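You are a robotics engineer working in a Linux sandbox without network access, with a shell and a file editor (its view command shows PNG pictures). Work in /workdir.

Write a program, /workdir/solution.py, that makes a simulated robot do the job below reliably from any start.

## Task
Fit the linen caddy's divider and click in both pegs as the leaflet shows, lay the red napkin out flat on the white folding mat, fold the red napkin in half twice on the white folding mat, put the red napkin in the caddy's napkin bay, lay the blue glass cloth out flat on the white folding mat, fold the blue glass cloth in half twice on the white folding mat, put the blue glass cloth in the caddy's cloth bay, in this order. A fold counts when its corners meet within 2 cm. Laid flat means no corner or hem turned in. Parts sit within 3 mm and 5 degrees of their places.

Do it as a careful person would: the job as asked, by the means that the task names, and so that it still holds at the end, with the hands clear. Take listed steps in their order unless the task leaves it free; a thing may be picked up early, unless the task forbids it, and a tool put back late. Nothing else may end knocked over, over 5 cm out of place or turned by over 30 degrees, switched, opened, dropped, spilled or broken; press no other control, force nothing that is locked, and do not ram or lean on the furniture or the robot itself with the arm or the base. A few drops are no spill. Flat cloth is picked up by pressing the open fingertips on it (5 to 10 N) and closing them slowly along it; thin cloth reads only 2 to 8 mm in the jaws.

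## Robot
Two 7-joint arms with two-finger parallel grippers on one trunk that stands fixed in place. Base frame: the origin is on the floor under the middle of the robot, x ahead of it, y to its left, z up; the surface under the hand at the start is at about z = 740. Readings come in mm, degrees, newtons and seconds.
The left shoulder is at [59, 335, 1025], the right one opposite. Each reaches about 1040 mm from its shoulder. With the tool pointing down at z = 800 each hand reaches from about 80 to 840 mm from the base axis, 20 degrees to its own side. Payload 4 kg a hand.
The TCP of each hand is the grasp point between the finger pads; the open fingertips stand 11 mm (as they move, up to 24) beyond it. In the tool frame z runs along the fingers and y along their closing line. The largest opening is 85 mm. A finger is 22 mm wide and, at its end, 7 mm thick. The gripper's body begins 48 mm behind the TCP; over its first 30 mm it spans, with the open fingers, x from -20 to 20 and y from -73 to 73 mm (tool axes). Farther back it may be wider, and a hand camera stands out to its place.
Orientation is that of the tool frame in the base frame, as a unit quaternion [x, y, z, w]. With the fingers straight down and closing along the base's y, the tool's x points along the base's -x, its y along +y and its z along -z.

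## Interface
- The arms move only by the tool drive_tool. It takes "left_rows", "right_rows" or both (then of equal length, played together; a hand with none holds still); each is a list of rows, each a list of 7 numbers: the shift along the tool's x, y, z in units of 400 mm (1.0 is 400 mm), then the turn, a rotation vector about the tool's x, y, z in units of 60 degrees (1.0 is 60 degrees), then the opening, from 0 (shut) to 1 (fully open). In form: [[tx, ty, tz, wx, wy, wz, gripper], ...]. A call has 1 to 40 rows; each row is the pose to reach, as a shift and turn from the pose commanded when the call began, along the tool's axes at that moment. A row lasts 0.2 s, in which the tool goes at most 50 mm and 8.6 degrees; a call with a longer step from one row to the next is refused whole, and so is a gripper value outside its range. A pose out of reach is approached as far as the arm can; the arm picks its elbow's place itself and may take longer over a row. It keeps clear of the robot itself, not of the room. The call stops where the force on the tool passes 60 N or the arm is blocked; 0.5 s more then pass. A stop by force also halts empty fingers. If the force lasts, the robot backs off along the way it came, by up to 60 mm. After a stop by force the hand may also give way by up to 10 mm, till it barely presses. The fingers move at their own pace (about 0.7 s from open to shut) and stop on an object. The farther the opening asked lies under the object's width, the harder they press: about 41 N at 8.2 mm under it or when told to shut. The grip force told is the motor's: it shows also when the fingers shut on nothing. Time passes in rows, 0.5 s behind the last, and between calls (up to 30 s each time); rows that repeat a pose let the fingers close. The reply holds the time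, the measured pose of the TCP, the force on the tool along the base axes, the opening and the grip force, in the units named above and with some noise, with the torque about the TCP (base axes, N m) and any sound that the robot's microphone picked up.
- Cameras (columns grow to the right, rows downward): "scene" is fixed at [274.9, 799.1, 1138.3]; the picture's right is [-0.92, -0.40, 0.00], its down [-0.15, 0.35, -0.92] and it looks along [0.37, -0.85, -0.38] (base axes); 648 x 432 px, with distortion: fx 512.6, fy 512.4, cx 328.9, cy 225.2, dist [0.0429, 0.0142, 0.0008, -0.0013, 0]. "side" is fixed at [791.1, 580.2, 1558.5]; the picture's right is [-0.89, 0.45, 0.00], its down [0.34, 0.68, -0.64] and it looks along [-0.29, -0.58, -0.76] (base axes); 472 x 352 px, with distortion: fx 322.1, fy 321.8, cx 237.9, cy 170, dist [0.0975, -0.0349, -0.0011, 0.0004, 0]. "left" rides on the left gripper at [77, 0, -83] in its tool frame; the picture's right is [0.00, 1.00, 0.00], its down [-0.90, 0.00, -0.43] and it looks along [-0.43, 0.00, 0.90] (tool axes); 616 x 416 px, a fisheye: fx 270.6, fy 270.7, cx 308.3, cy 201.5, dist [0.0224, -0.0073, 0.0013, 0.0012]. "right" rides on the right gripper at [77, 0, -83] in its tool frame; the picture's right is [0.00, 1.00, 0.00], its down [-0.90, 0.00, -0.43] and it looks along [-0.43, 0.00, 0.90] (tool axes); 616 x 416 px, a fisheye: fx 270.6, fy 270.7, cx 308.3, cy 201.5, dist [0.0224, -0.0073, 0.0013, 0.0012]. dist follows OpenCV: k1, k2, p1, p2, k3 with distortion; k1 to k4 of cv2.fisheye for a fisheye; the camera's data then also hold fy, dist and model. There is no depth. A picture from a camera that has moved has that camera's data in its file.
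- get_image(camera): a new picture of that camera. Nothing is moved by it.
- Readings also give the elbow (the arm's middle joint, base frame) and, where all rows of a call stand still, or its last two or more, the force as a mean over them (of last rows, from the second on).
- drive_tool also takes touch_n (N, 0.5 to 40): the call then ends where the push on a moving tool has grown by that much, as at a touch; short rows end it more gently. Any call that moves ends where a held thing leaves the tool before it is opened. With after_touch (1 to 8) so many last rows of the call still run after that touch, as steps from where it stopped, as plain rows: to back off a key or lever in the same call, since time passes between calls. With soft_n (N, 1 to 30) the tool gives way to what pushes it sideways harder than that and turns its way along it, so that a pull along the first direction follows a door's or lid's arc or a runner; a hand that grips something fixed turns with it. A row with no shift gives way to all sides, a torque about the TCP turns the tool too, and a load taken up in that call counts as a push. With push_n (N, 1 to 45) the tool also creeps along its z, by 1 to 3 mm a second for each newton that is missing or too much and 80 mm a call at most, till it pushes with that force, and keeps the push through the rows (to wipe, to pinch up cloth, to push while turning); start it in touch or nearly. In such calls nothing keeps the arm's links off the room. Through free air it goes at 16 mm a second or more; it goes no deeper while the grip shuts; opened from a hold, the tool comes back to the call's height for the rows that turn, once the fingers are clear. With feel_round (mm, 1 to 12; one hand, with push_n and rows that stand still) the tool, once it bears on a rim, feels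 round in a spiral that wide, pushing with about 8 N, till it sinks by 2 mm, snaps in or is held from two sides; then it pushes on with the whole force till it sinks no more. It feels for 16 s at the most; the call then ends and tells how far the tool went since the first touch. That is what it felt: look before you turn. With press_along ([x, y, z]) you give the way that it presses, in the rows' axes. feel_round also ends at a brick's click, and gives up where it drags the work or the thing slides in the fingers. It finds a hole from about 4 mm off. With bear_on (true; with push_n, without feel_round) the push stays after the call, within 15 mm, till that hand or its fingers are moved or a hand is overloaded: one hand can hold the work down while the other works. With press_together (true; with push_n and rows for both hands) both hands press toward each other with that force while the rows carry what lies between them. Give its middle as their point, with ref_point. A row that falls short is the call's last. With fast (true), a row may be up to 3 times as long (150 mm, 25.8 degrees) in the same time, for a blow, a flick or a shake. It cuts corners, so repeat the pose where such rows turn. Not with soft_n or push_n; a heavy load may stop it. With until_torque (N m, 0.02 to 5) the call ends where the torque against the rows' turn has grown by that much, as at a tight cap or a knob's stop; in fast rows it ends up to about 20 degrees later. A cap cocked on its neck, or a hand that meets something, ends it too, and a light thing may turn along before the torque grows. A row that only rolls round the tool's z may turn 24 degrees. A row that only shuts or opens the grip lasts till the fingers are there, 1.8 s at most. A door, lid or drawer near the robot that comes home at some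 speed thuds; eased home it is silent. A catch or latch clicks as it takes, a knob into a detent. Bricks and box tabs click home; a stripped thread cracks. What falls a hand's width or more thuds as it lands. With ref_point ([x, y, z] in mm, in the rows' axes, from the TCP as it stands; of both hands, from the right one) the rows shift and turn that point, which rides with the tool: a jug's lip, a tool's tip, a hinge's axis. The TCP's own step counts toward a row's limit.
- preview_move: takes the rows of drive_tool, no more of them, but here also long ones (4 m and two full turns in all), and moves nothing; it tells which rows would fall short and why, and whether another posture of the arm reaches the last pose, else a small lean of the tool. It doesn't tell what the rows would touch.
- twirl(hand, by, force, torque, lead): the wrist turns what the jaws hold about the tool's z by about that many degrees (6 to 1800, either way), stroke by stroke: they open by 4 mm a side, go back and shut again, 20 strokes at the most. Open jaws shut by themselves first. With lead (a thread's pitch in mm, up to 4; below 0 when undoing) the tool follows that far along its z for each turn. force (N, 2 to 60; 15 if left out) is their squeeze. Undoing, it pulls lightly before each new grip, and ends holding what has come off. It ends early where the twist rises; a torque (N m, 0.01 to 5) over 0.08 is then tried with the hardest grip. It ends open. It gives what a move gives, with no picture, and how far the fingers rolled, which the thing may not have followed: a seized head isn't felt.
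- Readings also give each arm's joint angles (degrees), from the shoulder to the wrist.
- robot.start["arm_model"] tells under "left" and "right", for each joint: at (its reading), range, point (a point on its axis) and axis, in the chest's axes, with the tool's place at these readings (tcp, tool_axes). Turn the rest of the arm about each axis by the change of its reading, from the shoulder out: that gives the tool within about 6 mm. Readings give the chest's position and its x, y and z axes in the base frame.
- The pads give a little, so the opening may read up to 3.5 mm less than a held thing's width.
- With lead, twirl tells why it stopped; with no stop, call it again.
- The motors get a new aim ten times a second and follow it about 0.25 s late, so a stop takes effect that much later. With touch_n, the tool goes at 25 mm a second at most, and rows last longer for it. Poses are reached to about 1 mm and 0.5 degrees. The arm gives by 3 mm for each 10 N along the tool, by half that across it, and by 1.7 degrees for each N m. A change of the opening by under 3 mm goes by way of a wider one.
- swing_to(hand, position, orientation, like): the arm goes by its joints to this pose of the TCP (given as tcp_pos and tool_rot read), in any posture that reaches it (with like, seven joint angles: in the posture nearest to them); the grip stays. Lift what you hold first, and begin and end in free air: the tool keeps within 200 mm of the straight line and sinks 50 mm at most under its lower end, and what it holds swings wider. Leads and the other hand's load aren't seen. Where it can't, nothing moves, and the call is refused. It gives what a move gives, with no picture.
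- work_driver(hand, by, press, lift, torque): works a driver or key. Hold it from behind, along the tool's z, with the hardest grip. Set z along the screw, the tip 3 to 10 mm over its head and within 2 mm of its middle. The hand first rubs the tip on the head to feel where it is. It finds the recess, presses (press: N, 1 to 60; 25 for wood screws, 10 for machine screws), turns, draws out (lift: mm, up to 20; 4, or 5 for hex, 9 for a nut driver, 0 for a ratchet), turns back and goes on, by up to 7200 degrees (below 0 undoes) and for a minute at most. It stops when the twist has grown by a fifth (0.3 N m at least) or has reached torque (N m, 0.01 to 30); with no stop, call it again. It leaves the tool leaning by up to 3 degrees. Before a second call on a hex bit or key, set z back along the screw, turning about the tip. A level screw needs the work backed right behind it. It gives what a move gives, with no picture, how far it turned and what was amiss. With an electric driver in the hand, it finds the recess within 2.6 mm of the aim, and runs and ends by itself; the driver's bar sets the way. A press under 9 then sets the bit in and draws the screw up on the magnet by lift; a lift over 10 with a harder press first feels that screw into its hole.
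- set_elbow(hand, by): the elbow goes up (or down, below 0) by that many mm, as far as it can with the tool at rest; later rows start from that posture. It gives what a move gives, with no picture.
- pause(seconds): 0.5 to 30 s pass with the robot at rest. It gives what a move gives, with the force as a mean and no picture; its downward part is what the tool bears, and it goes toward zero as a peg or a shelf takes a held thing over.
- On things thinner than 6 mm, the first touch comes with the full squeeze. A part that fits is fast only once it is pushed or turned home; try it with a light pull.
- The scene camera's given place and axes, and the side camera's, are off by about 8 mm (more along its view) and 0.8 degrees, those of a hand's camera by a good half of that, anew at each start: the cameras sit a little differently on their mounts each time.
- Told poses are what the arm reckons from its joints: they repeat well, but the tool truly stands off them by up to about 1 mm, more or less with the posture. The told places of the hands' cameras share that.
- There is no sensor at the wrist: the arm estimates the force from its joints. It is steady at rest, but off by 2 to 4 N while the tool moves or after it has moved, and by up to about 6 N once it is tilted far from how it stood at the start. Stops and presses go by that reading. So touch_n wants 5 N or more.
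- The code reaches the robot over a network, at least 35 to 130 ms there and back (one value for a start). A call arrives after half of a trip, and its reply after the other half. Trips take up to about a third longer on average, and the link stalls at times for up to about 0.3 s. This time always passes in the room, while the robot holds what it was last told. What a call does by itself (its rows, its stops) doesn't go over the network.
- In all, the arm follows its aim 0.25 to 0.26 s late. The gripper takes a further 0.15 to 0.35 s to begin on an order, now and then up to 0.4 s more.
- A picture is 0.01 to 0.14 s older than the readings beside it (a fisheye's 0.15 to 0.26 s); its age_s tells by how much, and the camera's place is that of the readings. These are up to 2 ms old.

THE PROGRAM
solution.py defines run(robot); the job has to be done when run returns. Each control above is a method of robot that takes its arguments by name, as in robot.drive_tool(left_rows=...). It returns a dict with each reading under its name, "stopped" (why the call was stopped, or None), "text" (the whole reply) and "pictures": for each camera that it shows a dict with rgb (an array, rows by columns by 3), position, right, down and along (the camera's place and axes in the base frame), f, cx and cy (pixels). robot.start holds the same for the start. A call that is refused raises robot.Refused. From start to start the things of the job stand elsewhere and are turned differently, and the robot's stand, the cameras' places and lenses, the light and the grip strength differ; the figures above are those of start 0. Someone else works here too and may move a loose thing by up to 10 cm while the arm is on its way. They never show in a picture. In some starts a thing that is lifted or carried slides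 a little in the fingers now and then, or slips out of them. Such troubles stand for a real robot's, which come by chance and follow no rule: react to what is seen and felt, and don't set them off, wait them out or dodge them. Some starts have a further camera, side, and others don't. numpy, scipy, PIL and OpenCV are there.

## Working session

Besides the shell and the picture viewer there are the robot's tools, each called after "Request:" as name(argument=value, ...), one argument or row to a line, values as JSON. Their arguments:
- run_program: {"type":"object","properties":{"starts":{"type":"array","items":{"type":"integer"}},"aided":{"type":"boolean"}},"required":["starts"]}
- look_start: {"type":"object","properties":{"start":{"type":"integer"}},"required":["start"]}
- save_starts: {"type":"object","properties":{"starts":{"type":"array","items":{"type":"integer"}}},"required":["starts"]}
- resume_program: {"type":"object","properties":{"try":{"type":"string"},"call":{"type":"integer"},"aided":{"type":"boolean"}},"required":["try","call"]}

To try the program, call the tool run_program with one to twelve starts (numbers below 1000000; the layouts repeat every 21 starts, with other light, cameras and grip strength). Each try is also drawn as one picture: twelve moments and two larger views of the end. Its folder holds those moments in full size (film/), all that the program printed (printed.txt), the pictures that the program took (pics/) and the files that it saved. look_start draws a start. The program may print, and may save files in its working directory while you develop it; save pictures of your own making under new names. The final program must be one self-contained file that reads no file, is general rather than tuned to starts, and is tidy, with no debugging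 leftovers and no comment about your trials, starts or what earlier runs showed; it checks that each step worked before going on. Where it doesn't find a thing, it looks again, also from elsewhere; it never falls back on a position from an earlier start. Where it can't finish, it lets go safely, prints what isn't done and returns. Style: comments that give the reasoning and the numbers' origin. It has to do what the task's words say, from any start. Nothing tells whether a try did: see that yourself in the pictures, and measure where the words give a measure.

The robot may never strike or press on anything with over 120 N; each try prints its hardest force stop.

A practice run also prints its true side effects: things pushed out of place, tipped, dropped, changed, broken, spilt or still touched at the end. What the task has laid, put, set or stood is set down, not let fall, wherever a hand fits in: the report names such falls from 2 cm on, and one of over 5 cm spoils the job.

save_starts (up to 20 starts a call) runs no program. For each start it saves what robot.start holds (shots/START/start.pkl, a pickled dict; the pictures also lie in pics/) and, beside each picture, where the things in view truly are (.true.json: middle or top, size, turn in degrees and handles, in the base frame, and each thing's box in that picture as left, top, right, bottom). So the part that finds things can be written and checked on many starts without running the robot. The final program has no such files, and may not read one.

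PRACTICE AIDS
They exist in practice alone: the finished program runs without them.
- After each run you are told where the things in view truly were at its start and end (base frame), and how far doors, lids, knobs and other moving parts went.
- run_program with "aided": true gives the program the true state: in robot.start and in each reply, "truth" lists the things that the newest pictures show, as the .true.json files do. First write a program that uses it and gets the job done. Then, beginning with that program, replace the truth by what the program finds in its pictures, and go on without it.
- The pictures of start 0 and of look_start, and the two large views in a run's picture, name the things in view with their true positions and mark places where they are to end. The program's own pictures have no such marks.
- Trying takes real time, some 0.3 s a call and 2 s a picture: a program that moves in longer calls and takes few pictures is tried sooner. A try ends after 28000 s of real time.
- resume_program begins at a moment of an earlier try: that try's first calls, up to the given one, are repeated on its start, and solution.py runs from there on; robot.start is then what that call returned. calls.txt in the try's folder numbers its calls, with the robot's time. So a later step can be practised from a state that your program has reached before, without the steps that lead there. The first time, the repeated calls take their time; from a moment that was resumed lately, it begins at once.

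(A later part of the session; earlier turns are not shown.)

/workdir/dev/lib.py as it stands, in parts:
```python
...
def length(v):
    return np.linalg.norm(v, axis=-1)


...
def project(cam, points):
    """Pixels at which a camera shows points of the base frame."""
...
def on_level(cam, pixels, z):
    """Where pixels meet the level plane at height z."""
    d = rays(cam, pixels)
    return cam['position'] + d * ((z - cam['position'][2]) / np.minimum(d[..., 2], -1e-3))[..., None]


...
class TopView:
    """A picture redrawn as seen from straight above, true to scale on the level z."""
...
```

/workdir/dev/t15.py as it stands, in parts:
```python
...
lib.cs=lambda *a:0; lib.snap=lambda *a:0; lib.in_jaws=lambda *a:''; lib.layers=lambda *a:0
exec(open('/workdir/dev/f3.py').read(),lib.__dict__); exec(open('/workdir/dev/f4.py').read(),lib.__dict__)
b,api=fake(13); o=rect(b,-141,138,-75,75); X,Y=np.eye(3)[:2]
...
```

```bash
cd /workdir; cat src/85_fold.py src/88_stow.py
```

```text
# ---------------------------------------------------------------- making corners meet
# A corner is named by its `ways`: the outward directions of its two edges, the fold's direction first.

def corner_of(outline, ways):
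    """Where the outermost edges near a corner would meet."""
    corner = outline.box[np.argmax(outline.box @ sum(ways))]
    for _ in range(3):
        local = (outline.rim - corner) @ np.transpose(ways)
        corner = corner + sum(way * max(local[(np.abs(local[:, 1 - k] + 21) < 11) & (np.abs(local[:, k]) < 70), k], default=0)
                              for k, way in enumerate(ways))
    return corner


def bare_spot(bench, outline, corner):
    """The nearest place on the mat where a fingertip meets no cloth."""
    spots, rim = corner + grid(np.arange(-120, 121, 6), np.arange(-120, 121, 6), 0), outline.rim[:, :2].astype(np.float32)
    spots = spots[(np.abs((spots - bench.mat) @ bench.mat_axes)[:, :2] < MAT_HALF - 1).all(1)
                  & (clearance(spots + TIP * UP, tool(0), 20, bench.obstacles()) > 8)]
    return min(spots, key=lambda spot: length(spot - corner) + 1e3 * (cv2.pointPolygonTest(rim, spot[:2].tolist(), True) > -18))


def shortfalls(corner, ways, layers, gauge, slack):
    """A search for feel(): by how much the innermost layer falls short of the outermost, along each way.

    Pictures don't show the layers of a plain cloth, but a fingertip counts them. `gauge` is a point
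    and the number of layers there. Returns None if all layers come within `slack` of the corner."""
    full = (yield gauge[0], []) + (layers - gauge[1] - 0.45) * LAYER
    if (yield corner - slack * sum(ways), -np.array(ways)) > full:
        return None
    found = []
    for way, other in (ways, ways[::-1]):
        for depth in (8, 15, 22, 30, 40, 52):
            if (yield corner - depth * way - (found[0] + 20 if found else 28) * other, [-way]) > full:
                break
        else:
            raise Setback('a layer lies far from its corner')
        # A layer shows once the fingertip is 2 mm on it, and its edge lies somewhere in the last step.
        found.append(depth - 5.5)
    return np.array(found)


def align(bench, colour, bases, layers, slack, rounds):
    """Slide the top layer until it meets the others at some corners, given as (lowest layer's corner, ways).

    Returns the outline and, for each corner, what shortfalls() found last."""
    for attempt in range(rounds + 1):
        outline = see_cloth(bench, colour, bases[0][0] - 70 * sum(bases[0][1]) if len(bases) == 1 else (bases[0][0] + bases[1][0]) / 2)
        report(bench, 'ONCE' if layers == 2 else 'TWICE', outline)  #DEV
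        corners = [(at(corner_of(outline, ways), bench.floor(base - 50 * sum(ways))), ways) for base, ways in bases]
        gauges = [(corner - 50 * sum(ways), layers) if corner[2] == CADDY_FLOOR else (bare_spot(bench, outline, corner), 0)
                  for corner, ways in corners]
        found = feel(bench, [[corner - 4 * sum(ways), gauge[0], corner - 35 * sum(ways)] for (corner, ways), gauge in zip(corners, gauges)],
                     bases[0][1][0], [shortfalls(*corner, layers, gauge, slack) for corner, gauge in zip(corners, gauges)])
        shifts, tips = [], []
        for (base, ways), (corner, _), short in zip(bases, corners, found):
            print('  layers', layers, 'over', (np.array(ways) @ (corner - base)).round(), 'short', short)  #DEV
            if short is None:
                continue
            # The top layer is the outermost one if the outline has grown past the lowest layer's corner.
            over = np.clip(np.array(ways) @ (corner - base), 0, short)
            outer = over > short / 2
            if short.max() < 5:
                tips.append((corner - 55 * unit(sum(ways)), unit(sum(ways))))
            else:
                shift = np.where(outer, -short, short) if layers == 2 else np.where(outer, -over, short - over)
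                shifts.append((corner - (26 + short * ~outer) @ np.array(ways), shift * (short > 5) @ np.array(ways)))
        if attempt == rounds or not shifts + tips:
            return outline, found
        # Where both edges meet and the corner doesn't, its tip is turned in.
        smooth(bench, tips)
        if shifts:
            nudge(bench, shifts, bases[0][1][0])


def align_four(bench, colour, base):
    """Bring the four corners of the twice folded cloth together. Returns the outline and how far they are apart."""
    corner, ways = base
    outline, (short,) = align(bench, colour, [base], 4, 13, P['trial'])
    for _ in range(P['peels']):
        if short is None or length(short) < 15:
            break
        # To get at the third layer, the fourth is slid back from it and returned afterwards.
        spot, back = at(corner_of(outline, ways) - (short + 20) @ np.array(ways), corner[2]), -(44 + min(short[0], 20)) * ways[0] - 10 * ways[1]
        print(' PEEL')  #DEV
        nudge(bench, [(spot, back)], ways[0])
        align(bench, colour, [base], 3, 11, 2)
        nudge(bench, [(spot + 0.9 * back, -0.9 * back)], ways[0])
        outline, (short,) = align(bench, colour, [base], 4, 13, 2)
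    return outline, 0 if short is None else length(short)


# ---------------------------------------------------------------- folding

HEM = 21.0  # so much of a pinched hem stands upright in the jaws


def hem_grip(bench, outline, corner, beside, along, width, outside, drop):
    """A pinch on the edge between two corners, `along` mm from the first."""
    way = unit(beside - corner)
    inward = np.cross(UP, way) * np.sign(np.cross(UP, way) @ (outline.middle - corner))
    offsets = outline.rim - corner - along * way
    # The outer finger has to clear whatever sticks out most across its width.
    near = (length(np.cross(offsets, inward)) < 12) & (length(offsets) < 40)
    edge = corner + along * way + min(offsets[near] @ inward, default=0) * inward
    grips = [edge_grip(bench, edge, inward, width - spare, outside - spare, drop) for spare in (0, 2, 4)]
    return next((grip for grip in grips if grip.sweep == grip.width), grips[0])


def mirrored(grip, moved, goals, standing):
    """Where the fingertips of a pinch belong once the edge `moved` lies on the edge `goals`, and their way there.

    Both edges are pairs of corners, and it is the first ones that have to meet."""
    old, new = unit(moved[1] - moved[0]), unit(goals[1] - goals[0])
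    mirror = np.outer(new, old) + np.outer(np.cross(new, UP), np.cross(UP, old))
    return goals[0] + mirror @ (grip.edge + standing * grip.inward - moved[0]), -mirror @ grip.inward


def folding_course(bench, grip, end, way):
    start, swing = at(anchor(grip), MAT_TOP), wrap(bearing(way) - bearing(grip.inward))
    # The arc stays a tenth inside the half circle about the crease, so the lower half isn't lifted.
    arc = [Station([start + (end - start) * s + np.sin(np.pi * s) ** 0.8 * 0.45 * length(end - start) * UP],
                   turn(UP, s * swing) @ grip.inward, -3, 0.29) for s in np.arange(1, 8) / 8]
    return [pinch_station(bench, grip)] + arc + [Station([end, end + 24 * way], way, -3, 0.6, 14)]


def end_of(corners, way, first):
    """The two corners that lie farthest along a way; of these the one farthest along `first` leads."""
    return sorted(sorted(corners, key=lambda corner: corner @ way)[2:], key=lambda corner: -corner @ first)


def halved(outline, way):
    """The outline that a fold along this way should leave."""
    moved, goals = (end_of(outline.corners()[0], sign * way, np.cross(UP, way)) for sign in (-1, 1))
    ring = goals + [(goals[k] + moved[k]) / 2 for k in (1, 0)]
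    return Outline(np.concatenate([np.linspace(ring[k - 1], ring[k], 100, endpoint=False) for k in range(4)]), True)


def fold_options(bench, outline, way, opened=None):
    """The ways to share a fold between the hands, as (cost, grips, poses, ways at the end).

    For the second fold, `opened` points from the first crease to the open side; that side's grip comes first."""
    first, second = np.cross(UP, way) if opened is None else opened, opened is not None
    moved, goals = (end_of(outline.corners()[0], sign * way, first) for sign in (-1, 1))
    grips = [hem_grip(bench, outline, *moved[::order], *values) for order, values in zip((1, -1), P['second'] if second else [P['first']] * 2)]
    if second:
        # The hands are too wide to stand upright this close. Beside the crease, one layer brings the other along.
        grips[1] = grips[1]._replace(care=0.02)
    ends, ways = zip(*(mirrored(grip, moved[::order], goals[::order], P['stand2'] if second else P['stand1']) for grip, order in zip(grips, (1, -1))))
    # The hem between the hands doesn't stretch.
    excess = unit(ends[1] - ends[0]) * max(length(ends[1] - ends[0]) - length(anchor(grips[1]) - anchor(grips[0])) - 2, 0)
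    ends = np.array(ends) + np.outer((0, -1) if second else (0.5, -0.5), excess)
    courses = [folding_course(bench, grip, at(end, MAT_TOP + (P['level2'] if second else P['level1'])), along) for grip, end, along in zip(grips, ends, ways)]
    options = []
    for hands in itertools.permutations(HANDS):
        taken = dict(zip(hands, grips))
        if (taken['left'].edge - taken['right'].edge)[1] > -60:
            cost, poses = plan(bench, dict(zip(hands, courses)), facing_away(taken) if second else None)
            # A fold needs the whole sweep, to catch every layer and to keep the cloth in its place.
            options.append((cost + 30 * sum(grip.sweep < grip.width for grip in grips), taken, poses, dict(zip(hands, ways))))
    return options


def fold(bench, colour, outline, way, opened=None):
    """Carry one edge over to the other. If a layer stays behind, the edge is laid back and the result is False."""
    bot, options = bench.bot, fold_options(bench, outline, way, opened)
    print('  fold options', [(np.round(o[0]).item(), ''.join(h[0] for h in o[1])) for o in options], round(bearing(way)))  #DEV
    _, grips, poses, ways = first_in_reach(bench, options)
    mark(bench, 'fold', list(grips.values()), [g.sweep for g in grips.values()])  #DEV
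    layers(bench, grips, way)  #DEV
    pinch(bench, grips, poses, P['press'] if opened is None else P['press2'])
    passed = 1
    if opened is not None:
        (hand, grip), passed = next(iter(grips.items())), 3
        bot.go({h: poses[h][1:passed] for h in grips}, step=25, rest=2)
        place = grip.edge + grid(np.arange(8, 41, 4), np.arange(-8, 13, 4)) @ np.array([grip.inward, -opened])
        cam = bench.eyes.look(hand)
        seen = shown(cam, colour, place)
        print('  left behind? %.2f of %d' % ((seen > 0.5).mean(), np.isfinite(seen).sum()), in_jaws(bench, grips))  #DEV
        cv2.imwrite('behind%03d.jpg' % bot.state['time_s'], cam['rgb'][..., ::-1])  #DEV
        if (seen > 0.5).mean() > 0.25:
            bot.go({h: [poses[h][1], (poses[h][0][0] + (HEM + grip.outside - grip.width / 2) * grip.inward + 8 * UP, poses[h][0][1], None)]
                    for h, grip in grips.items()}, step=25, rest=1)
            lay_hem(bench, {h: -grip.inward for h, grip in grips.items()})
            return False
    bot.go({h: poses[h][passed:] for h in grips}, step=25, rest=1)
    print('  over pitch %s lean %s' % ([round(np.degrees(np.arcsin(-bot.axes(h)[:, 2] @ ways[h]))) for h in grips], [round(lean_of(bot.axes(h))) for h in grips]), in_jaws(bench, grips))  #DEV
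    lay_hem(bench, ways)
    cs(bench, 'laid')  #DEV
    return True


def fold_ways(bench, outline):
    """The directions of the two folds that the arms find easiest."""
    x, y = bench.mat_axes.T[:2]

    best = np.inf, (-x, -y)
    for first, second in ((-x, -y), (-y, -x), (x, -y), (-y, x), (y, x)):
        options = fold_options(bench, outline, first), fold_options(bench, halved(outline, first), second, first)
        # Beside the caddy there is little room for the fingers. With the last crease toward it, the cloth goes in without a turn.
        cost = sum(min(option[0] for option in each) for each in options) + 40 * (first @ y > 0.5) + 15 * abs(second @ x)
        if cost < best[0]:
            best = cost, (first, second)
        if cost < 35:
            break
    return best[1]


def fold_twice(bench, colour, outline):
    """Returns the folded cloth's outline, the ways of its open corner and how far the corners are apart there."""
    first, second = fold_ways(bench, outline)
    bases = [(corner_of(outline, ways), ways) for ways in ((first, second), (first, -second))]
    fold(bench, colour, outline, first)
    for _ in range(3):
        outline, found = align(bench, colour, bases, 2, 9, 3)
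        checkpoint(bench, 'once')  #DEV
        if any(short is not None and length(short) > 20 for short in found) or outline.area > 0.6 * CLOTH_SIDES[colour].prod():
            raise Setback("the corners of the first fold don't meet")
        bases = [(corner_of(outline, ways), ways) for _, ways in bases]
        if fold(bench, colour, outline, second, first):
            break
    else:
        raise Setback('the fingers catch only one layer')
    ways = second, first
    if P['closed']:
        align(bench, colour, [(corner_of(outline, (second, -first)), (second, -first))], 4, 18, 1)
    outline, apart = align_four(bench, colour, (at(bases[0][0], MAT_TOP), ways))
    return outline, ways, apart


# ---------------------------------------------------------------- into the bay

def stowing_course(bench, colour, grip, hang, aside):
    """Lift the folded cloth by its last crease, and draw it over the bay's near wall so that it trails flat.

    `hang` is its length below the fingertips."""
    caddy, start = bench.caddy, at(anchor(grip), MAT_TOP)
    # Stations are told along the pinch's inward way, which points back from the way that the cloth goes.
    swing, bay = wrap(bearing(-caddy.y) - bearing(grip.inward)), caddy.bay(colour) + aside * caddy.x
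    above = bay - 150 * caddy.y + (hang + 30) * UP
    lifted = start + 45 * grip.inward + (hang + 30) * UP
    course = [pinch_station(bench, grip), Station([start + 12 * grip.inward + 70 * UP], grip.inward, -20, 0.29)]
    course += [Station([lifted + share * (above - lifted)], turn(UP, share * swing) @ grip.inward, -15, 0.29) for share in (0, 0.33, 0.67, 1)]
    # The crease stands 21 mm tall in the jaws, and it should fall 10 mm short of the far wall.
    end = BAY_HALF - 10 - HEM - 3
    return course + [Station([bay + along * caddy.y + rise * UP], -caddy.y, -pitch, 0.6, opening)
                     for along, rise, pitch, opening in ((-110, hang + 8, 15, 0), (-40, hang - 15, 15, 0), (10, 65, 15, 0), (end, 35, 8, 0), (end, 13, 8, 16))]


def stow(bench, colour, outline, ways):
    """Put the folded cloth in its bay. Returns the ways of its open corner there."""
    bot, caddy = bench.bot, bench.caddy
    crease = end_of(outline.corners()[0], -ways[0], ways[1])
    depth = np.ptp(outline.rim @ ways[0])
    grip = hem_grip(bench, outline, *crease, 0.45 * length(crease[1] - crease[0]), 50, 7, 5)._replace(care=0.05)
    side = caddy.x * np.sign(np.cross(ways[0], ways[1])[2])
    aside = (grip.edge - outline.middle) @ ways[1] * (side @ caddy.x)
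    options = []
    for hand in HANDS:
        cost, poses = plan(bench, {hand: stowing_course(bench, colour, grip, depth - 20, aside)})
        options.append((cost, {hand: grip}, poses))
    print('  stow options', [round(o[0]) for o in options], 'aside %.0f' % aside)  #DEV
    _, grips, poses = first_in_reach(bench, options)
    mark(bench, 'stow', [grip], [grip.sweep])  #DEV
    hand, = grips
    pinch(bench, grips, poses, 8)
    bot.go({hand: poses[hand][1:6]}, step=28, rest=4)
    cs(bench, 'hanging')  #DEV
    bot.go({hand: poses[hand][6:]}, step=20, rest=2)
    cs(bench, 'down')  #DEV
    bot.drive({hand: [(bot.place(hand) - back * bot.axes(hand)[:, 2], bot.axes(hand), 16) for back in (0, 0.3, 0, 0.3, 4, 12, 24, 40, 70)]})
    return -caddy.y, side
```

```bash
cd /workdir; cat dev/devhead.py dev/e69.py
```

```text
# ---- dev helpers
import time, os, sys, json, pickle
np.set_printoptions(precision=1, suppress=True, linewidth=200)
def show(b,h,tag=''):
    s=b.state; print(tag,h,'t',s['time_s'],'p',s[h+'_tcp_pos'],'F',s[h+'_contact_force'],'o',s[h+'_opening'],'gf',s[h+'_grasp_force'],'q',np.round(s[h+'_joint angles']).astype(int).tolist(), ('STOP '+s['stopped'][:90]) if s['stopped'] else '')
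def truth(b,name):
    for t in b.state.get('truth',[]):
        if t['name']==name: return t
def T(b,N,tag=''):
    t=truth(b,N); print(tag,'t=%.1f'%b.state['time_s'],t and (np.array(t['own_corners']).astype(int).tolist(),t['lies_open'],t['top_z']))
def loadpic(f):
    c={k:(np.array(v) if isinstance(v,list) else v) for k,v in json.load(open(f.replace('.png','.json'))).items()}
    c['rgb']=cv2.imread(f)[...,::-1].copy(); return c
def ortho(c,x0,x1,y0,y1,z,res=1.0):
    xs=np.arange(x1,x0,-res); ys=np.arange(y1,y0,-res); X,Y=np.meshgrid(xs,ys,indexing='ij')
    uv=project(c,np.stack([X,Y,np.full_like(X,z)],-1)).astype(np.float32)
    return cv2.remap(c['rgb'],uv[...,0],uv[...,1],cv2.INTER_CUBIC)
_logf=None
def log(*a):
    global _logf
    if _logf is None: _logf=open('log.txt','w')
    _logf.write(' '.join(str(x) for x in a)+'\n'); _logf.flush()
_print=print
print=log
def tool_of(c):
    F=camera_axes(c); M=np.array([[0,1,0],[-.9,0,-.43],[-.43,0,.9]]).T; M/=np.linalg.norm(M,axis=0); R=F@np.linalg.inv(M); return c['position']-R@[77,0,-83],R
def loadhand(f,err=None,g=85):
    c=loadpic(f); p,R=tool_of(c)
    if err is not None: c=remounted(c,err)
    c['free']=free_pixels(c,p,R,g); return c
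_mounts={}
def tool_at(c,s,h):
    if (s,h) not in _mounts:
        st=pickle.load(open('/workdir/shots/%d/start.pkl'%s,'rb')); c0=st['pictures'][h]; R=Rotation.from_quat(st[h+'_tool_rot']).as_matrix()
        _mounts[s,h]=(R.T@(np.array(c0['position'])-st[h+'_tcp_pos']),R.T@camera_axes(c0),st[h+'_opening'])
    t,M,g=_mounts[s,h]; R=Rotation.from_matrix(camera_axes(c)@np.linalg.inv(M)).as_matrix(); return c['position']-R@t,R,g
def probe(bench,what,tag=''):
    b=bench.bot
    if 'truth' not in b.state: return
    n={'red':'red marker peg','blue':'blue marker peg','divider':'caddy divider'}[what]
    b.picture('scene'); t=truth(b,n); c=truth(b,'linen caddy')
    print('   TRUTH',tag,what,t and (t['centre'],t['yaw'],t['tilt']),'caddy',c and (c['centre'][:2],c['yaw']))
def log(*a,end='\n'):
    global _logf
    if _logf is None: _logf=open('log.txt','w')
    _logf.write(' '.join(str(x) for x in a)+end); _logf.flush()
print=log
_NAMES={'red':'red napkin','blue':'blue glass cloth'}
_n=[0]; _last={}
def cloth_truth(bench):
    t=truth(bench.bot,_NAMES[bench.colour]) if 'truth' in bench.bot.state else None
    return t
def spreads(c):
    d=lambda i,j:int(np.linalg.norm(c[i]-c[j]))
    return [d(0,1),d(1,2),d(2,3),d(3,0),d(0,2),d(1,3)]
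def cloth_probe(bench,tag):
    t=cloth_truth(bench)
    if t:
        c=np.array(t['own_corners']); print('  TRUTH',tag,'t=%.0f'%bench.bot.state['time_s'],(c-at(bench.mat,742)).astype(int).tolist(),'open',t['lies_open'],'top',int(t['top_z'])-742,'d',spreads(c))
def sketch(bench,colour,cam,outline,target):
    _n[0]+=1; bench.colour=colour
    v=TopView(cam,target,260,744,1.0); im=np.ascontiguousarray(v.rgb[::-1,::-1,::-1])
    px=lambda p:(int(round(519-(p[1]-v.origin[1]))),int(round(519-(p[0]-v.origin[0]))))
    t=cloth_truth(bench)
    if outline is not None:
        for p in outline.rim[::3]: cv2.circle(im,px(p),0,(0,255,0),-1)
    if t:
        for k,p in enumerate(t['own_corners']): cv2.circle(im,px(p),4,(0,255,255),1); cv2.putText(im,'%d:%d'%(k,p[2]-742),(px(p)[0]+5,px(p)[1]),0,0.5,(0,0,0),1)
    cv2.putText(im,'%d t%.0f %s'%(_n[0],bench.bot.state['time_s'],t and t['lies_open']),(5,25),0,0.8,(255,0,255),2)
    _last.update(im=im,px=px,name='look%02d.jpg'%_n[0]); cv2.imwrite(_last['name'],im)
    pickle.dump(dict(colour=colour,rim=outline and outline.rim,truth=t,mat=bench.mat,cam={k:x for k,x in cam.items() if k not in ('red','blue','white','grey','light')},tint=bench.eyes.tint[cam['hand']],target=target),open('look%02d.pkl'%_n[0],'wb'))
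    print('LOOK',_n[0],colour,outline and 'area %.2f box %s whole %s'%(outline.area/CLOTH_SIDES[colour].prod(),length(outline.box-np.roll(outline.box,1,0))[:2],outline.whole)); cloth_probe(bench,'')
def mark(bench,tag,grips,odds):
    t=cloth_truth(bench); near=[]
    for g in grips:
        cv2.arrowedLine(_last['im'],_last['px'](g.edge-g.outside*g.inward),_last['px'](g.edge+(g.width-g.outside)*g.inward),(255,0,255),2)
        if t: d=length((np.array(t['own_corners'])-g.edge)[:,:2]); o=np.array(t['own_corners'])[d.argmin()]-g.edge; near.append(('c%d'%d.argmin(),int(o@g.inward),int(o@np.cross(UP,g.inward)),'z%d'%(o[2]+g.edge[2]-742)))
    cv2.putText(_last['im'],tag,(5,510),0,0.7,(255,0,255),2); cv2.imwrite(_last['name'],_last['im'])
    print(' MOVE',tag,np.round(odds,2).tolist(),near)
def checkpoint(bench,tag):
    api=bench.bot.api; ov=bench.overview; al=bench.eyes.album; st=bench.bot.state
    bench.bot.api=None; bench.overview=[]; bench.eyes.album={h:[None]*8 for h in HANDS}; bench.bot.state={k:v for k,v in st.items() if k!='pictures'}
    d={k:v for k,v in bench.__dict__.items() if k not in ('bot','eyes','caddy')}
    pickle.dump(dict(empty=bench.bot.empty,bench=d,caddy=bench.caddy.__dict__,error=bench.eyes.error,tint=bench.eyes.tint,arm_model=st['arm_model']),open('bench.pkl','wb'))
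    bench.bot.api=api; bench.overview=ov; bench.eyes.album=al; bench.bot.state=st
    print('CHECKPOINT',tag,'t',st['time_s'],'real %.0f'%(time.time()-_t0),'cpu %.0f'%time.process_time())
_t0=time.time()
def restored(robot,folder):
    d=pickle.load(open('/workdir/runs/%s/bench.pkl'%folder,'rb')); robot.start.setdefault('arm_model',d['arm_model']); robot.start.setdefault('pictures',{})
    bench=Bench(robot); bench.__dict__.update(d['bench']); bench.caddy=Caddy.__new__(Caddy); bench.caddy.__dict__.update(d['caddy'])
    bench.bot.empty=d.get('empty',bench.bot.empty); bench.eyes.error,bench.eyes.tint=d['error'],d['tint']; bench.eyes.album={h:[None]*8 for h in HANDS}
    return bench
def own(bench): return np.array(cloth_truth(bench)['own_corners'])
def joints(bench,tag=''): print('   q',tag,{h[0]:np.round(bench.bot.state[h+'_joint angles']).astype(int).tolist() for h in HANDS})
def in_jaws(bench,hands):
    t=cloth_truth(bench); out=''
    if t:
        for h in hands:
            d=(np.array(t['own_corners'])-bench.bot.tips(h))@bench.bot.axes(h); o=np.argsort(length(d))
            for k in [o[0]]+[j for j in o[1:] if length(d[j])<45]: out+=' %s:c%d%s'%(h[0],k,(d[k]*[1,1,-1]).round().astype(int).tolist())
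    return out
def START():
    import re
    m=re.search(r'start(\d+)',os.getcwd()); return int(m.group(1)) if m else -1
P=dict(short=2,drag_x=-30,until=260,tipW=32,wider=9,press=12,stow='spine',spineW=46,iron=1.5,ironF=8,beyond=True,first=(50,38,2.2),second=[(50,42,4)],level1=8,level2=12,fsmooth=True)
def defects(bench,corners,gaps):
    t=cloth_truth(bench)
    if t is None or corners is None: return
    out=''
    for k,c in enumerate(np.array(t['own_corners'])):
        j=length((corners-c)[:,:2]).argmin(); u=unit(corners.mean(0)-corners[j]); d=c-corners[j]; m=corners[j]-bench.mat
        out+=' c%d%s%s(in %.0f side %.0f z %.0f gap %.0f)'%(k,'NF'[int(m[0]>0)],'RL'[int(m[1]>0)],d@u,d@np.cross(UP,u),c[2]-742,gaps[j])
    print('  DEFECTS',out,'d',spreads(np.array(t['own_corners']))[:4],'open',t['lies_open'])
def jaw_pictures(bench,hands,tag):
    if 'truth' not in bench.bot.state: return
    for h in hands:
        cam=bench.eyes.look(h); _n.append(0); b=bench.bot
        d=(own(bench)-b.tips(h))@b.axes(h)*[1,1,-1]
        pickle.dump(dict(cam={k:x for k,x in cam.items() if k not in ('red','blue','white','grey','light')},tint=bench.eyes.tint[h],colour=bench.colour,d=d,o=b.opening(h),tag=tag),open('jaw%02d.pkl'%len(_n),'wb'))
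def close_up(bench,point,tag):
    if 'truth' not in bench.bot.state: return
    h='left' if point[1]>bench.mat[1] else 'right'
    try:
        bench.alone(h); cam=bench.eyes.view(h,point,190)
    except Setback: return
    pickle.dump(dict(cam={k:x for k,x in cam.items() if k not in ('red','blue','white','grey','light')},tint=bench.eyes.tint[h],colour=bench.colour,corners=own(bench),point=point),open('close_%s.pkl'%tag,'wb'))
ROUNDS=14
MASKS=[]
def report(bench,tag,outline):
    t=cloth_truth(bench); c,g=outline.corners(); out='%s t=%.0f sides %s'%(tag,bench.bot.state['time_s'],length(c-np.roll(c,1,0)).round().astype(int).tolist())
    if t:
        T=np.array(t['own_corners']); D=length((T[:,None]-T)[...,:2]); Z=(T[:,2]-742).astype(int).tolist()
        if tag=='ONCE':
            pr=min(([(0,1),(3,2)],[(0,3),(1,2)]),key=lambda pr:sum(D[p] for p in pr)); out+=' ERR %s'%[(p,(T[p[1]]-T[p[0]]).round().astype(int).tolist()) for p in pr]
        else: out+=' SPREAD xy %.0f 3d %.0f %s'%(D.max(),length(T[:,None]-T).max(),(T-T.mean(0))[:,:2].round().astype(int).tolist())
        out+=' z %s top %d'%(Z,t['top_z']-742)
    if tag=='STOWED': L=bench.caddy.local(outline.rim)-bench.caddy.local(bench.caddy.bay(bench.colour)); out+=' in bay %s %s'%(L.min(0)[:2].round(),L.max(0)[:2].round())
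    print(out); checkpoint(bench,tag)
P.update(short=2,first=(20,40,2.2),second=[(20,41,3.6),(22,42,3.6)],level1=5,level2=9,stow='hem',stowW=42,stowalong=22,stowdrop=4.5)
_L={}
def layers(bench,grips,way):
    """note which corners a fold moves"""
    t=cloth_truth(bench)
    if not t: return
    c=own(bench); order=np.argsort(c@way)
    if t['lies_open']>0.7:
        _L.clear(); _L['first']=way; _L['pairs']={}
        for h,g in grips.items():
            top=min(order[:2],key=lambda k:length(c[k]-g.edge)); side=np.cross(UP,way); side=side*np.sign(side@(c[top]-c.mean(0)))
            _L['pairs'][h]=(top,max(order[2:],key=lambda k:c[k]@side),side)
    elif 'pairs' in _L:
        _L['second']=way; a,b=sorted(_L['pairs'].values(),key=lambda p:-p[2]@way); _L['stack']=[a[1],a[0],b[0],b[1]]
def report(bench,tag,outline):
    t=cloth_truth(bench); c,g=outline.corners(); out='%s t=%.0f sides %s'%(tag,bench.bot.state['time_s'],length(c-np.roll(c,1,0)).round().astype(int).tolist())
    if t and 'pairs' in _L:
        T=np.array(t['own_corners']); D=length((T[:,None]-T)[...,:2]); Z=(T[:,2]-742).astype(int)
        if tag=='ONCE':
            for h,(a,b,side) in sorted(_L['pairs'].items()): d=T[a]-T[b]; out+=' %s(ahead %.0f in %.0f z %d/%d)'%(h[0],d@_L['first'],-d@side,Z[a],Z[b])
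        elif 'stack' in _L:
            S=_L['stack']; out+=' SPREAD xy %.0f 3d %.0f'%(D.max(),length(T[:,None]-T).max())
            ax=np.array([_L['second'],_L['first']]) if tag=='TWICE' else np.eye(3)[:2]
            out+=' L2-4 %s z %s'%(((T[S[1:]]-T[S[0]])@ax.T).round().astype(int).tolist(),Z[S].tolist())
        out+=' top %d'%(t['top_z']-742)
    if tag=='STOWED': L=bench.caddy.local(outline.rim)-bench.caddy.local(bench.caddy.bay(bench.colour)); out+=' in bay %s %s'%(L.min(0)[:2].round(),L.max(0)[:2].round())
    print(out); checkpoint(bench,tag)
def cs(bench, tag):
    if not cloth_truth(bench): return
    T = own(bench) - at(bench.mat, 742); print(' ', tag, 't%.0f' % bench.bot.state['time_s'], T.round().astype(int).tolist(), 'top', int(cloth_truth(bench)['top_z'] - 742), 'd', spreads(T), 'open', cloth_truth(bench)['lies_open'])
def snap(bench, tag, cams=('scene', 'side')):
    for c in cams:
        try: cv2.imwrite('snap%02d_%s_%s.png' % (len(_n), tag, c), bench.bot.picture(c)['rgb'][..., ::-1])
        except Exception as e: pass
    _n.append(0)
def own_or_none(bench): return own(bench) if cloth_truth(bench) else None
def moved(bench, before, shifts):
    if before is not None: print('   nudged', [s[:2].round().astype(int).tolist() for s in shifts], '->', (own(bench) - before).round().astype(int).tolist())
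def felt(bench, asked, heights):
    T = own_or_none(bench); out = ''
    for h, (point, inwards) in asked.items():
        out += ' | %s %.1f F%.0f' % (h[0], heights[h], bench.bot.force(h)[2])
        if T is not None and len(inwards): out += ' %s' % [int(min((point - c) @ n for n in inwards)) for c in T if length((c - point)[:2]) < 90]
    print('   felt', out)
P.update(nudgeF=5)
ROUNDS=30
P.update(first=(20,40,10,2.2),second=[(22,41,7,3.3),(18,42,8,3.6)],stand1=23,stand2=17,level1=6,level2=9,press=12,press2=15,trial=1,peels=1,closed=1,until=330)
P.update(cap=500)
import traceback
def setup(robot):
    bench=Bench(robot); bench.survey()
    allt={x['name']:x for x in list(robot.start['truth'])+list(bench.bot.state['truth'])}
    t=allt.get('parts holder') or allt['caddy divider']; c=np.array(t['centre']); a=heading(t['yaw'])
    if t['name']!='parts holder': c=c-[17,0,0]
    bench.holder=[(c-75*a,c+75*a,35,HOLDER_TOP),(c+[17,0,0]-94*a,c+[17,0,0]+94*a,12,804)]
    MASKS.extend(np.array(x['centre']) for n,x in allt.items() if 'peg' in n)
    return bench
def rest_of(bench, colour, outline):
    outline, ways, apart = fold_twice(bench, colour, outline); print('APART', apart); cs(bench, 'FOLDED')
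    ways = stow(bench, colour, outline, ways); cs(bench, 'free')
    outline = see_cloth(bench, colour, bench.caddy.bay(colour)); report(bench, 'STOWED', outline)
def run(robot):
    bench = setup(robot); k = START() // 21
    colour = 'blue' if k % 2 else 'red'; bench.colour = colour
    if colour == 'blue': P['drag_x'] = 90
    P.update(press2=(12, 19)[k // 2 % 2], second=[((22, 33, 27)[k % 3], 41, 7, 3.3), (18, 42, 8, 3.6)], until=260)
    print(colour, 'press2', P['press2'], P['second'])
    try:
        outline = lay_flat(bench, colour, bench.on_mat(0, -350)); checkpoint(bench, 'flat'); cs(bench, 'FLAT')
        rest_of(bench, colour, outline)
    except Setback as e: print('SETBACK', e)
    except Exception: print(traceback.format_exc())
```

```bash
cd /workdir; ls runs | wc -l; ls runs/*/close_*.pkl | awk -F/ '{print $2"/"$3}' | tr '\n' ' ' | fold -w 200 | head -20; cat dev/sheet.py; ls dev
```

```text
183
048_start1000/close_once.pkl 048_start1000/close_twice.pkl 048_start827/close_once.pkl 048_start879/close_once.pkl 048_start879/close_twice.pkl 048_start902/close_once.pkl 048_start902/close_twice.pkl
 048_start951/close_once.pkl 050_start1262/close_once0.pkl 050_start1262/close_once1.pkl 050_start1262/close_twice.pkl 050_start1284/close_once0.pkl 050_start1284/close_once1.pkl 050_start1284/close_t
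wice.pkl 050_start1336/close_once0.pkl 050_start1336/close_once1.pkl 050_start1336/close_twice.pkl 050_start1364/close_once0.pkl 050_start1364/close_once1.pkl 050_start1364/close_twice.pkl 050_start13
89/close_once0.pkl 050_start1389/close_once1.pkl 050_start1441/close_once0.pkl 050_start1441/close_once1.pkl 050_start1441/close_twice.pkl 050_start1469/close_once0.pkl 050_start1469/close_once1.pkl 0
50_start1469/close_twice.pkl 050_start1476/close_once0.pkl 050_start1476/close_once1.pkl 050_start1476/close_twice.pkl 050_start1504/close_once0.pkl 050_start1504/close_once1.pkl 050_start1504/close_t
wice.pkl import sys,glob,cv2,numpy as np,os
fs=[f for a in sys.argv[3:] for f in sorted(glob.glob('/workdir/runs/'+a),key=os.path.getmtime)]
H=int(sys.argv[1]); n=int(sys.argv[2]); ims=[]
for f in fs:
    im=cv2.imread(f); 
    if 'snap' in f and 'scene' in f: im=im[100:400,130:530]
    im=cv2.resize(im,(int(im.shape[1]*H/im.shape[0]),H)); cv2.putText(im,os.path.basename(f)[:-4],(3,H-5),0,0.5,(0,255,255),1); ims.append(im)
rows=[np.hstack(ims[k:k+n]) for k in range(0,len(ims),n)]; W=max(r.shape[1] for r in rows)
cv2.imwrite('/workdir/view/a.png',np.vstack([np.pad(r,((0,0),(0,W-r.shape[1]),(0,0))) for r in rows]))
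__pycache__
base.py
cal.py
col.py
crop.py
crops.py
cu.py
cv.py
devhead.py
e1.py
e10.py
e11.py
e12.py
e13.py
e14.py
e15.py
e16.py
e17.py
e18.py
e19.py
e2.py
e20.py
e21.py
e22.py
e23.py
e24.py
e25.py
e26.py
e27.py
e28.py
e29.py
e3.py
e30.py
e31.py
e32.py
e33.py
e34.py
e35.py
e36.py
e37.py
e38.py
e39.py
e4.py
e40.py
e41.py
e42.py
e43.py
e44.py
e45.py
e46.py
e47.py
e48.py
e49.py
e5.py
e50.py
e51.py
e52.py
e53.py
e54.py
e55.py
e56.py
e6.py
e69.py
e7.py
e8.py
e9.py
err024.pkl
f1.py
f2.py
f3.py
f4.py
f5.py
f6.py
fake.py
fing.py
folds.py
k0.py
last.sh
lib.py
looks.py
looks.sh
mk.sh
mont.py
ov.py
prim.py
prim2.py
prim3.py
rows.py
rows2.py
shear.py
sheet.py
t1.py
t10.py
t11.py
t12.py
t13.py
t14.py
t15.py
t16.py
t2.py
t3.py
t4.py
t5.py
t6.py
t7.py
t8.py
t9.py
tab.py
tf.py
tf2.py
truths.py
x.sh
x2.sh
```

```bash
cd /workdir; cat > dev/cu2.py <<'E'
import sys,glob,pickle; sys.path.insert(0,'/workdir/dev')
from lib import *
ims=[]
for f in sorted(glob.glob('/workdir/runs/0[45]*/close_twice.pkl'))[:12]:
    d=pickle.load(open(f,'rb')); c=d['corners']; m=c.mean(0)
    v=TopView(d['cam'],m,60,746,0.4); im=np.ascontiguousarray(v.rgb[::-1,::-1,::-1]); n=im.shape[0]
    for p in c: 
        q=project(d['cam'],p); p2=on_level(d['cam'],q,746)
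        cv2.circle(im,(int(n-1-(p2[1]-v.origin[1])/0.4),int(n-1-(p2[0]-v.origin[0])/0.4)),3,(0,255,255),1)
    cv2.putText(im,f.split('/')[3][-4:]+' %d'%length((c[:,None]-c)[...,:2]).max(),(3,15),0,0.5,(0,255,0),1); ims.append(im)
while len(ims)%4: ims.append(ims[0]*0)
cv2.imwrite('view/a.png',np.vstack([np.hstack(ims[k:k+4]) for k in range(0,len(ims),4)]))
E
python3 dev/cu2.py
```

```text
(no output)
```

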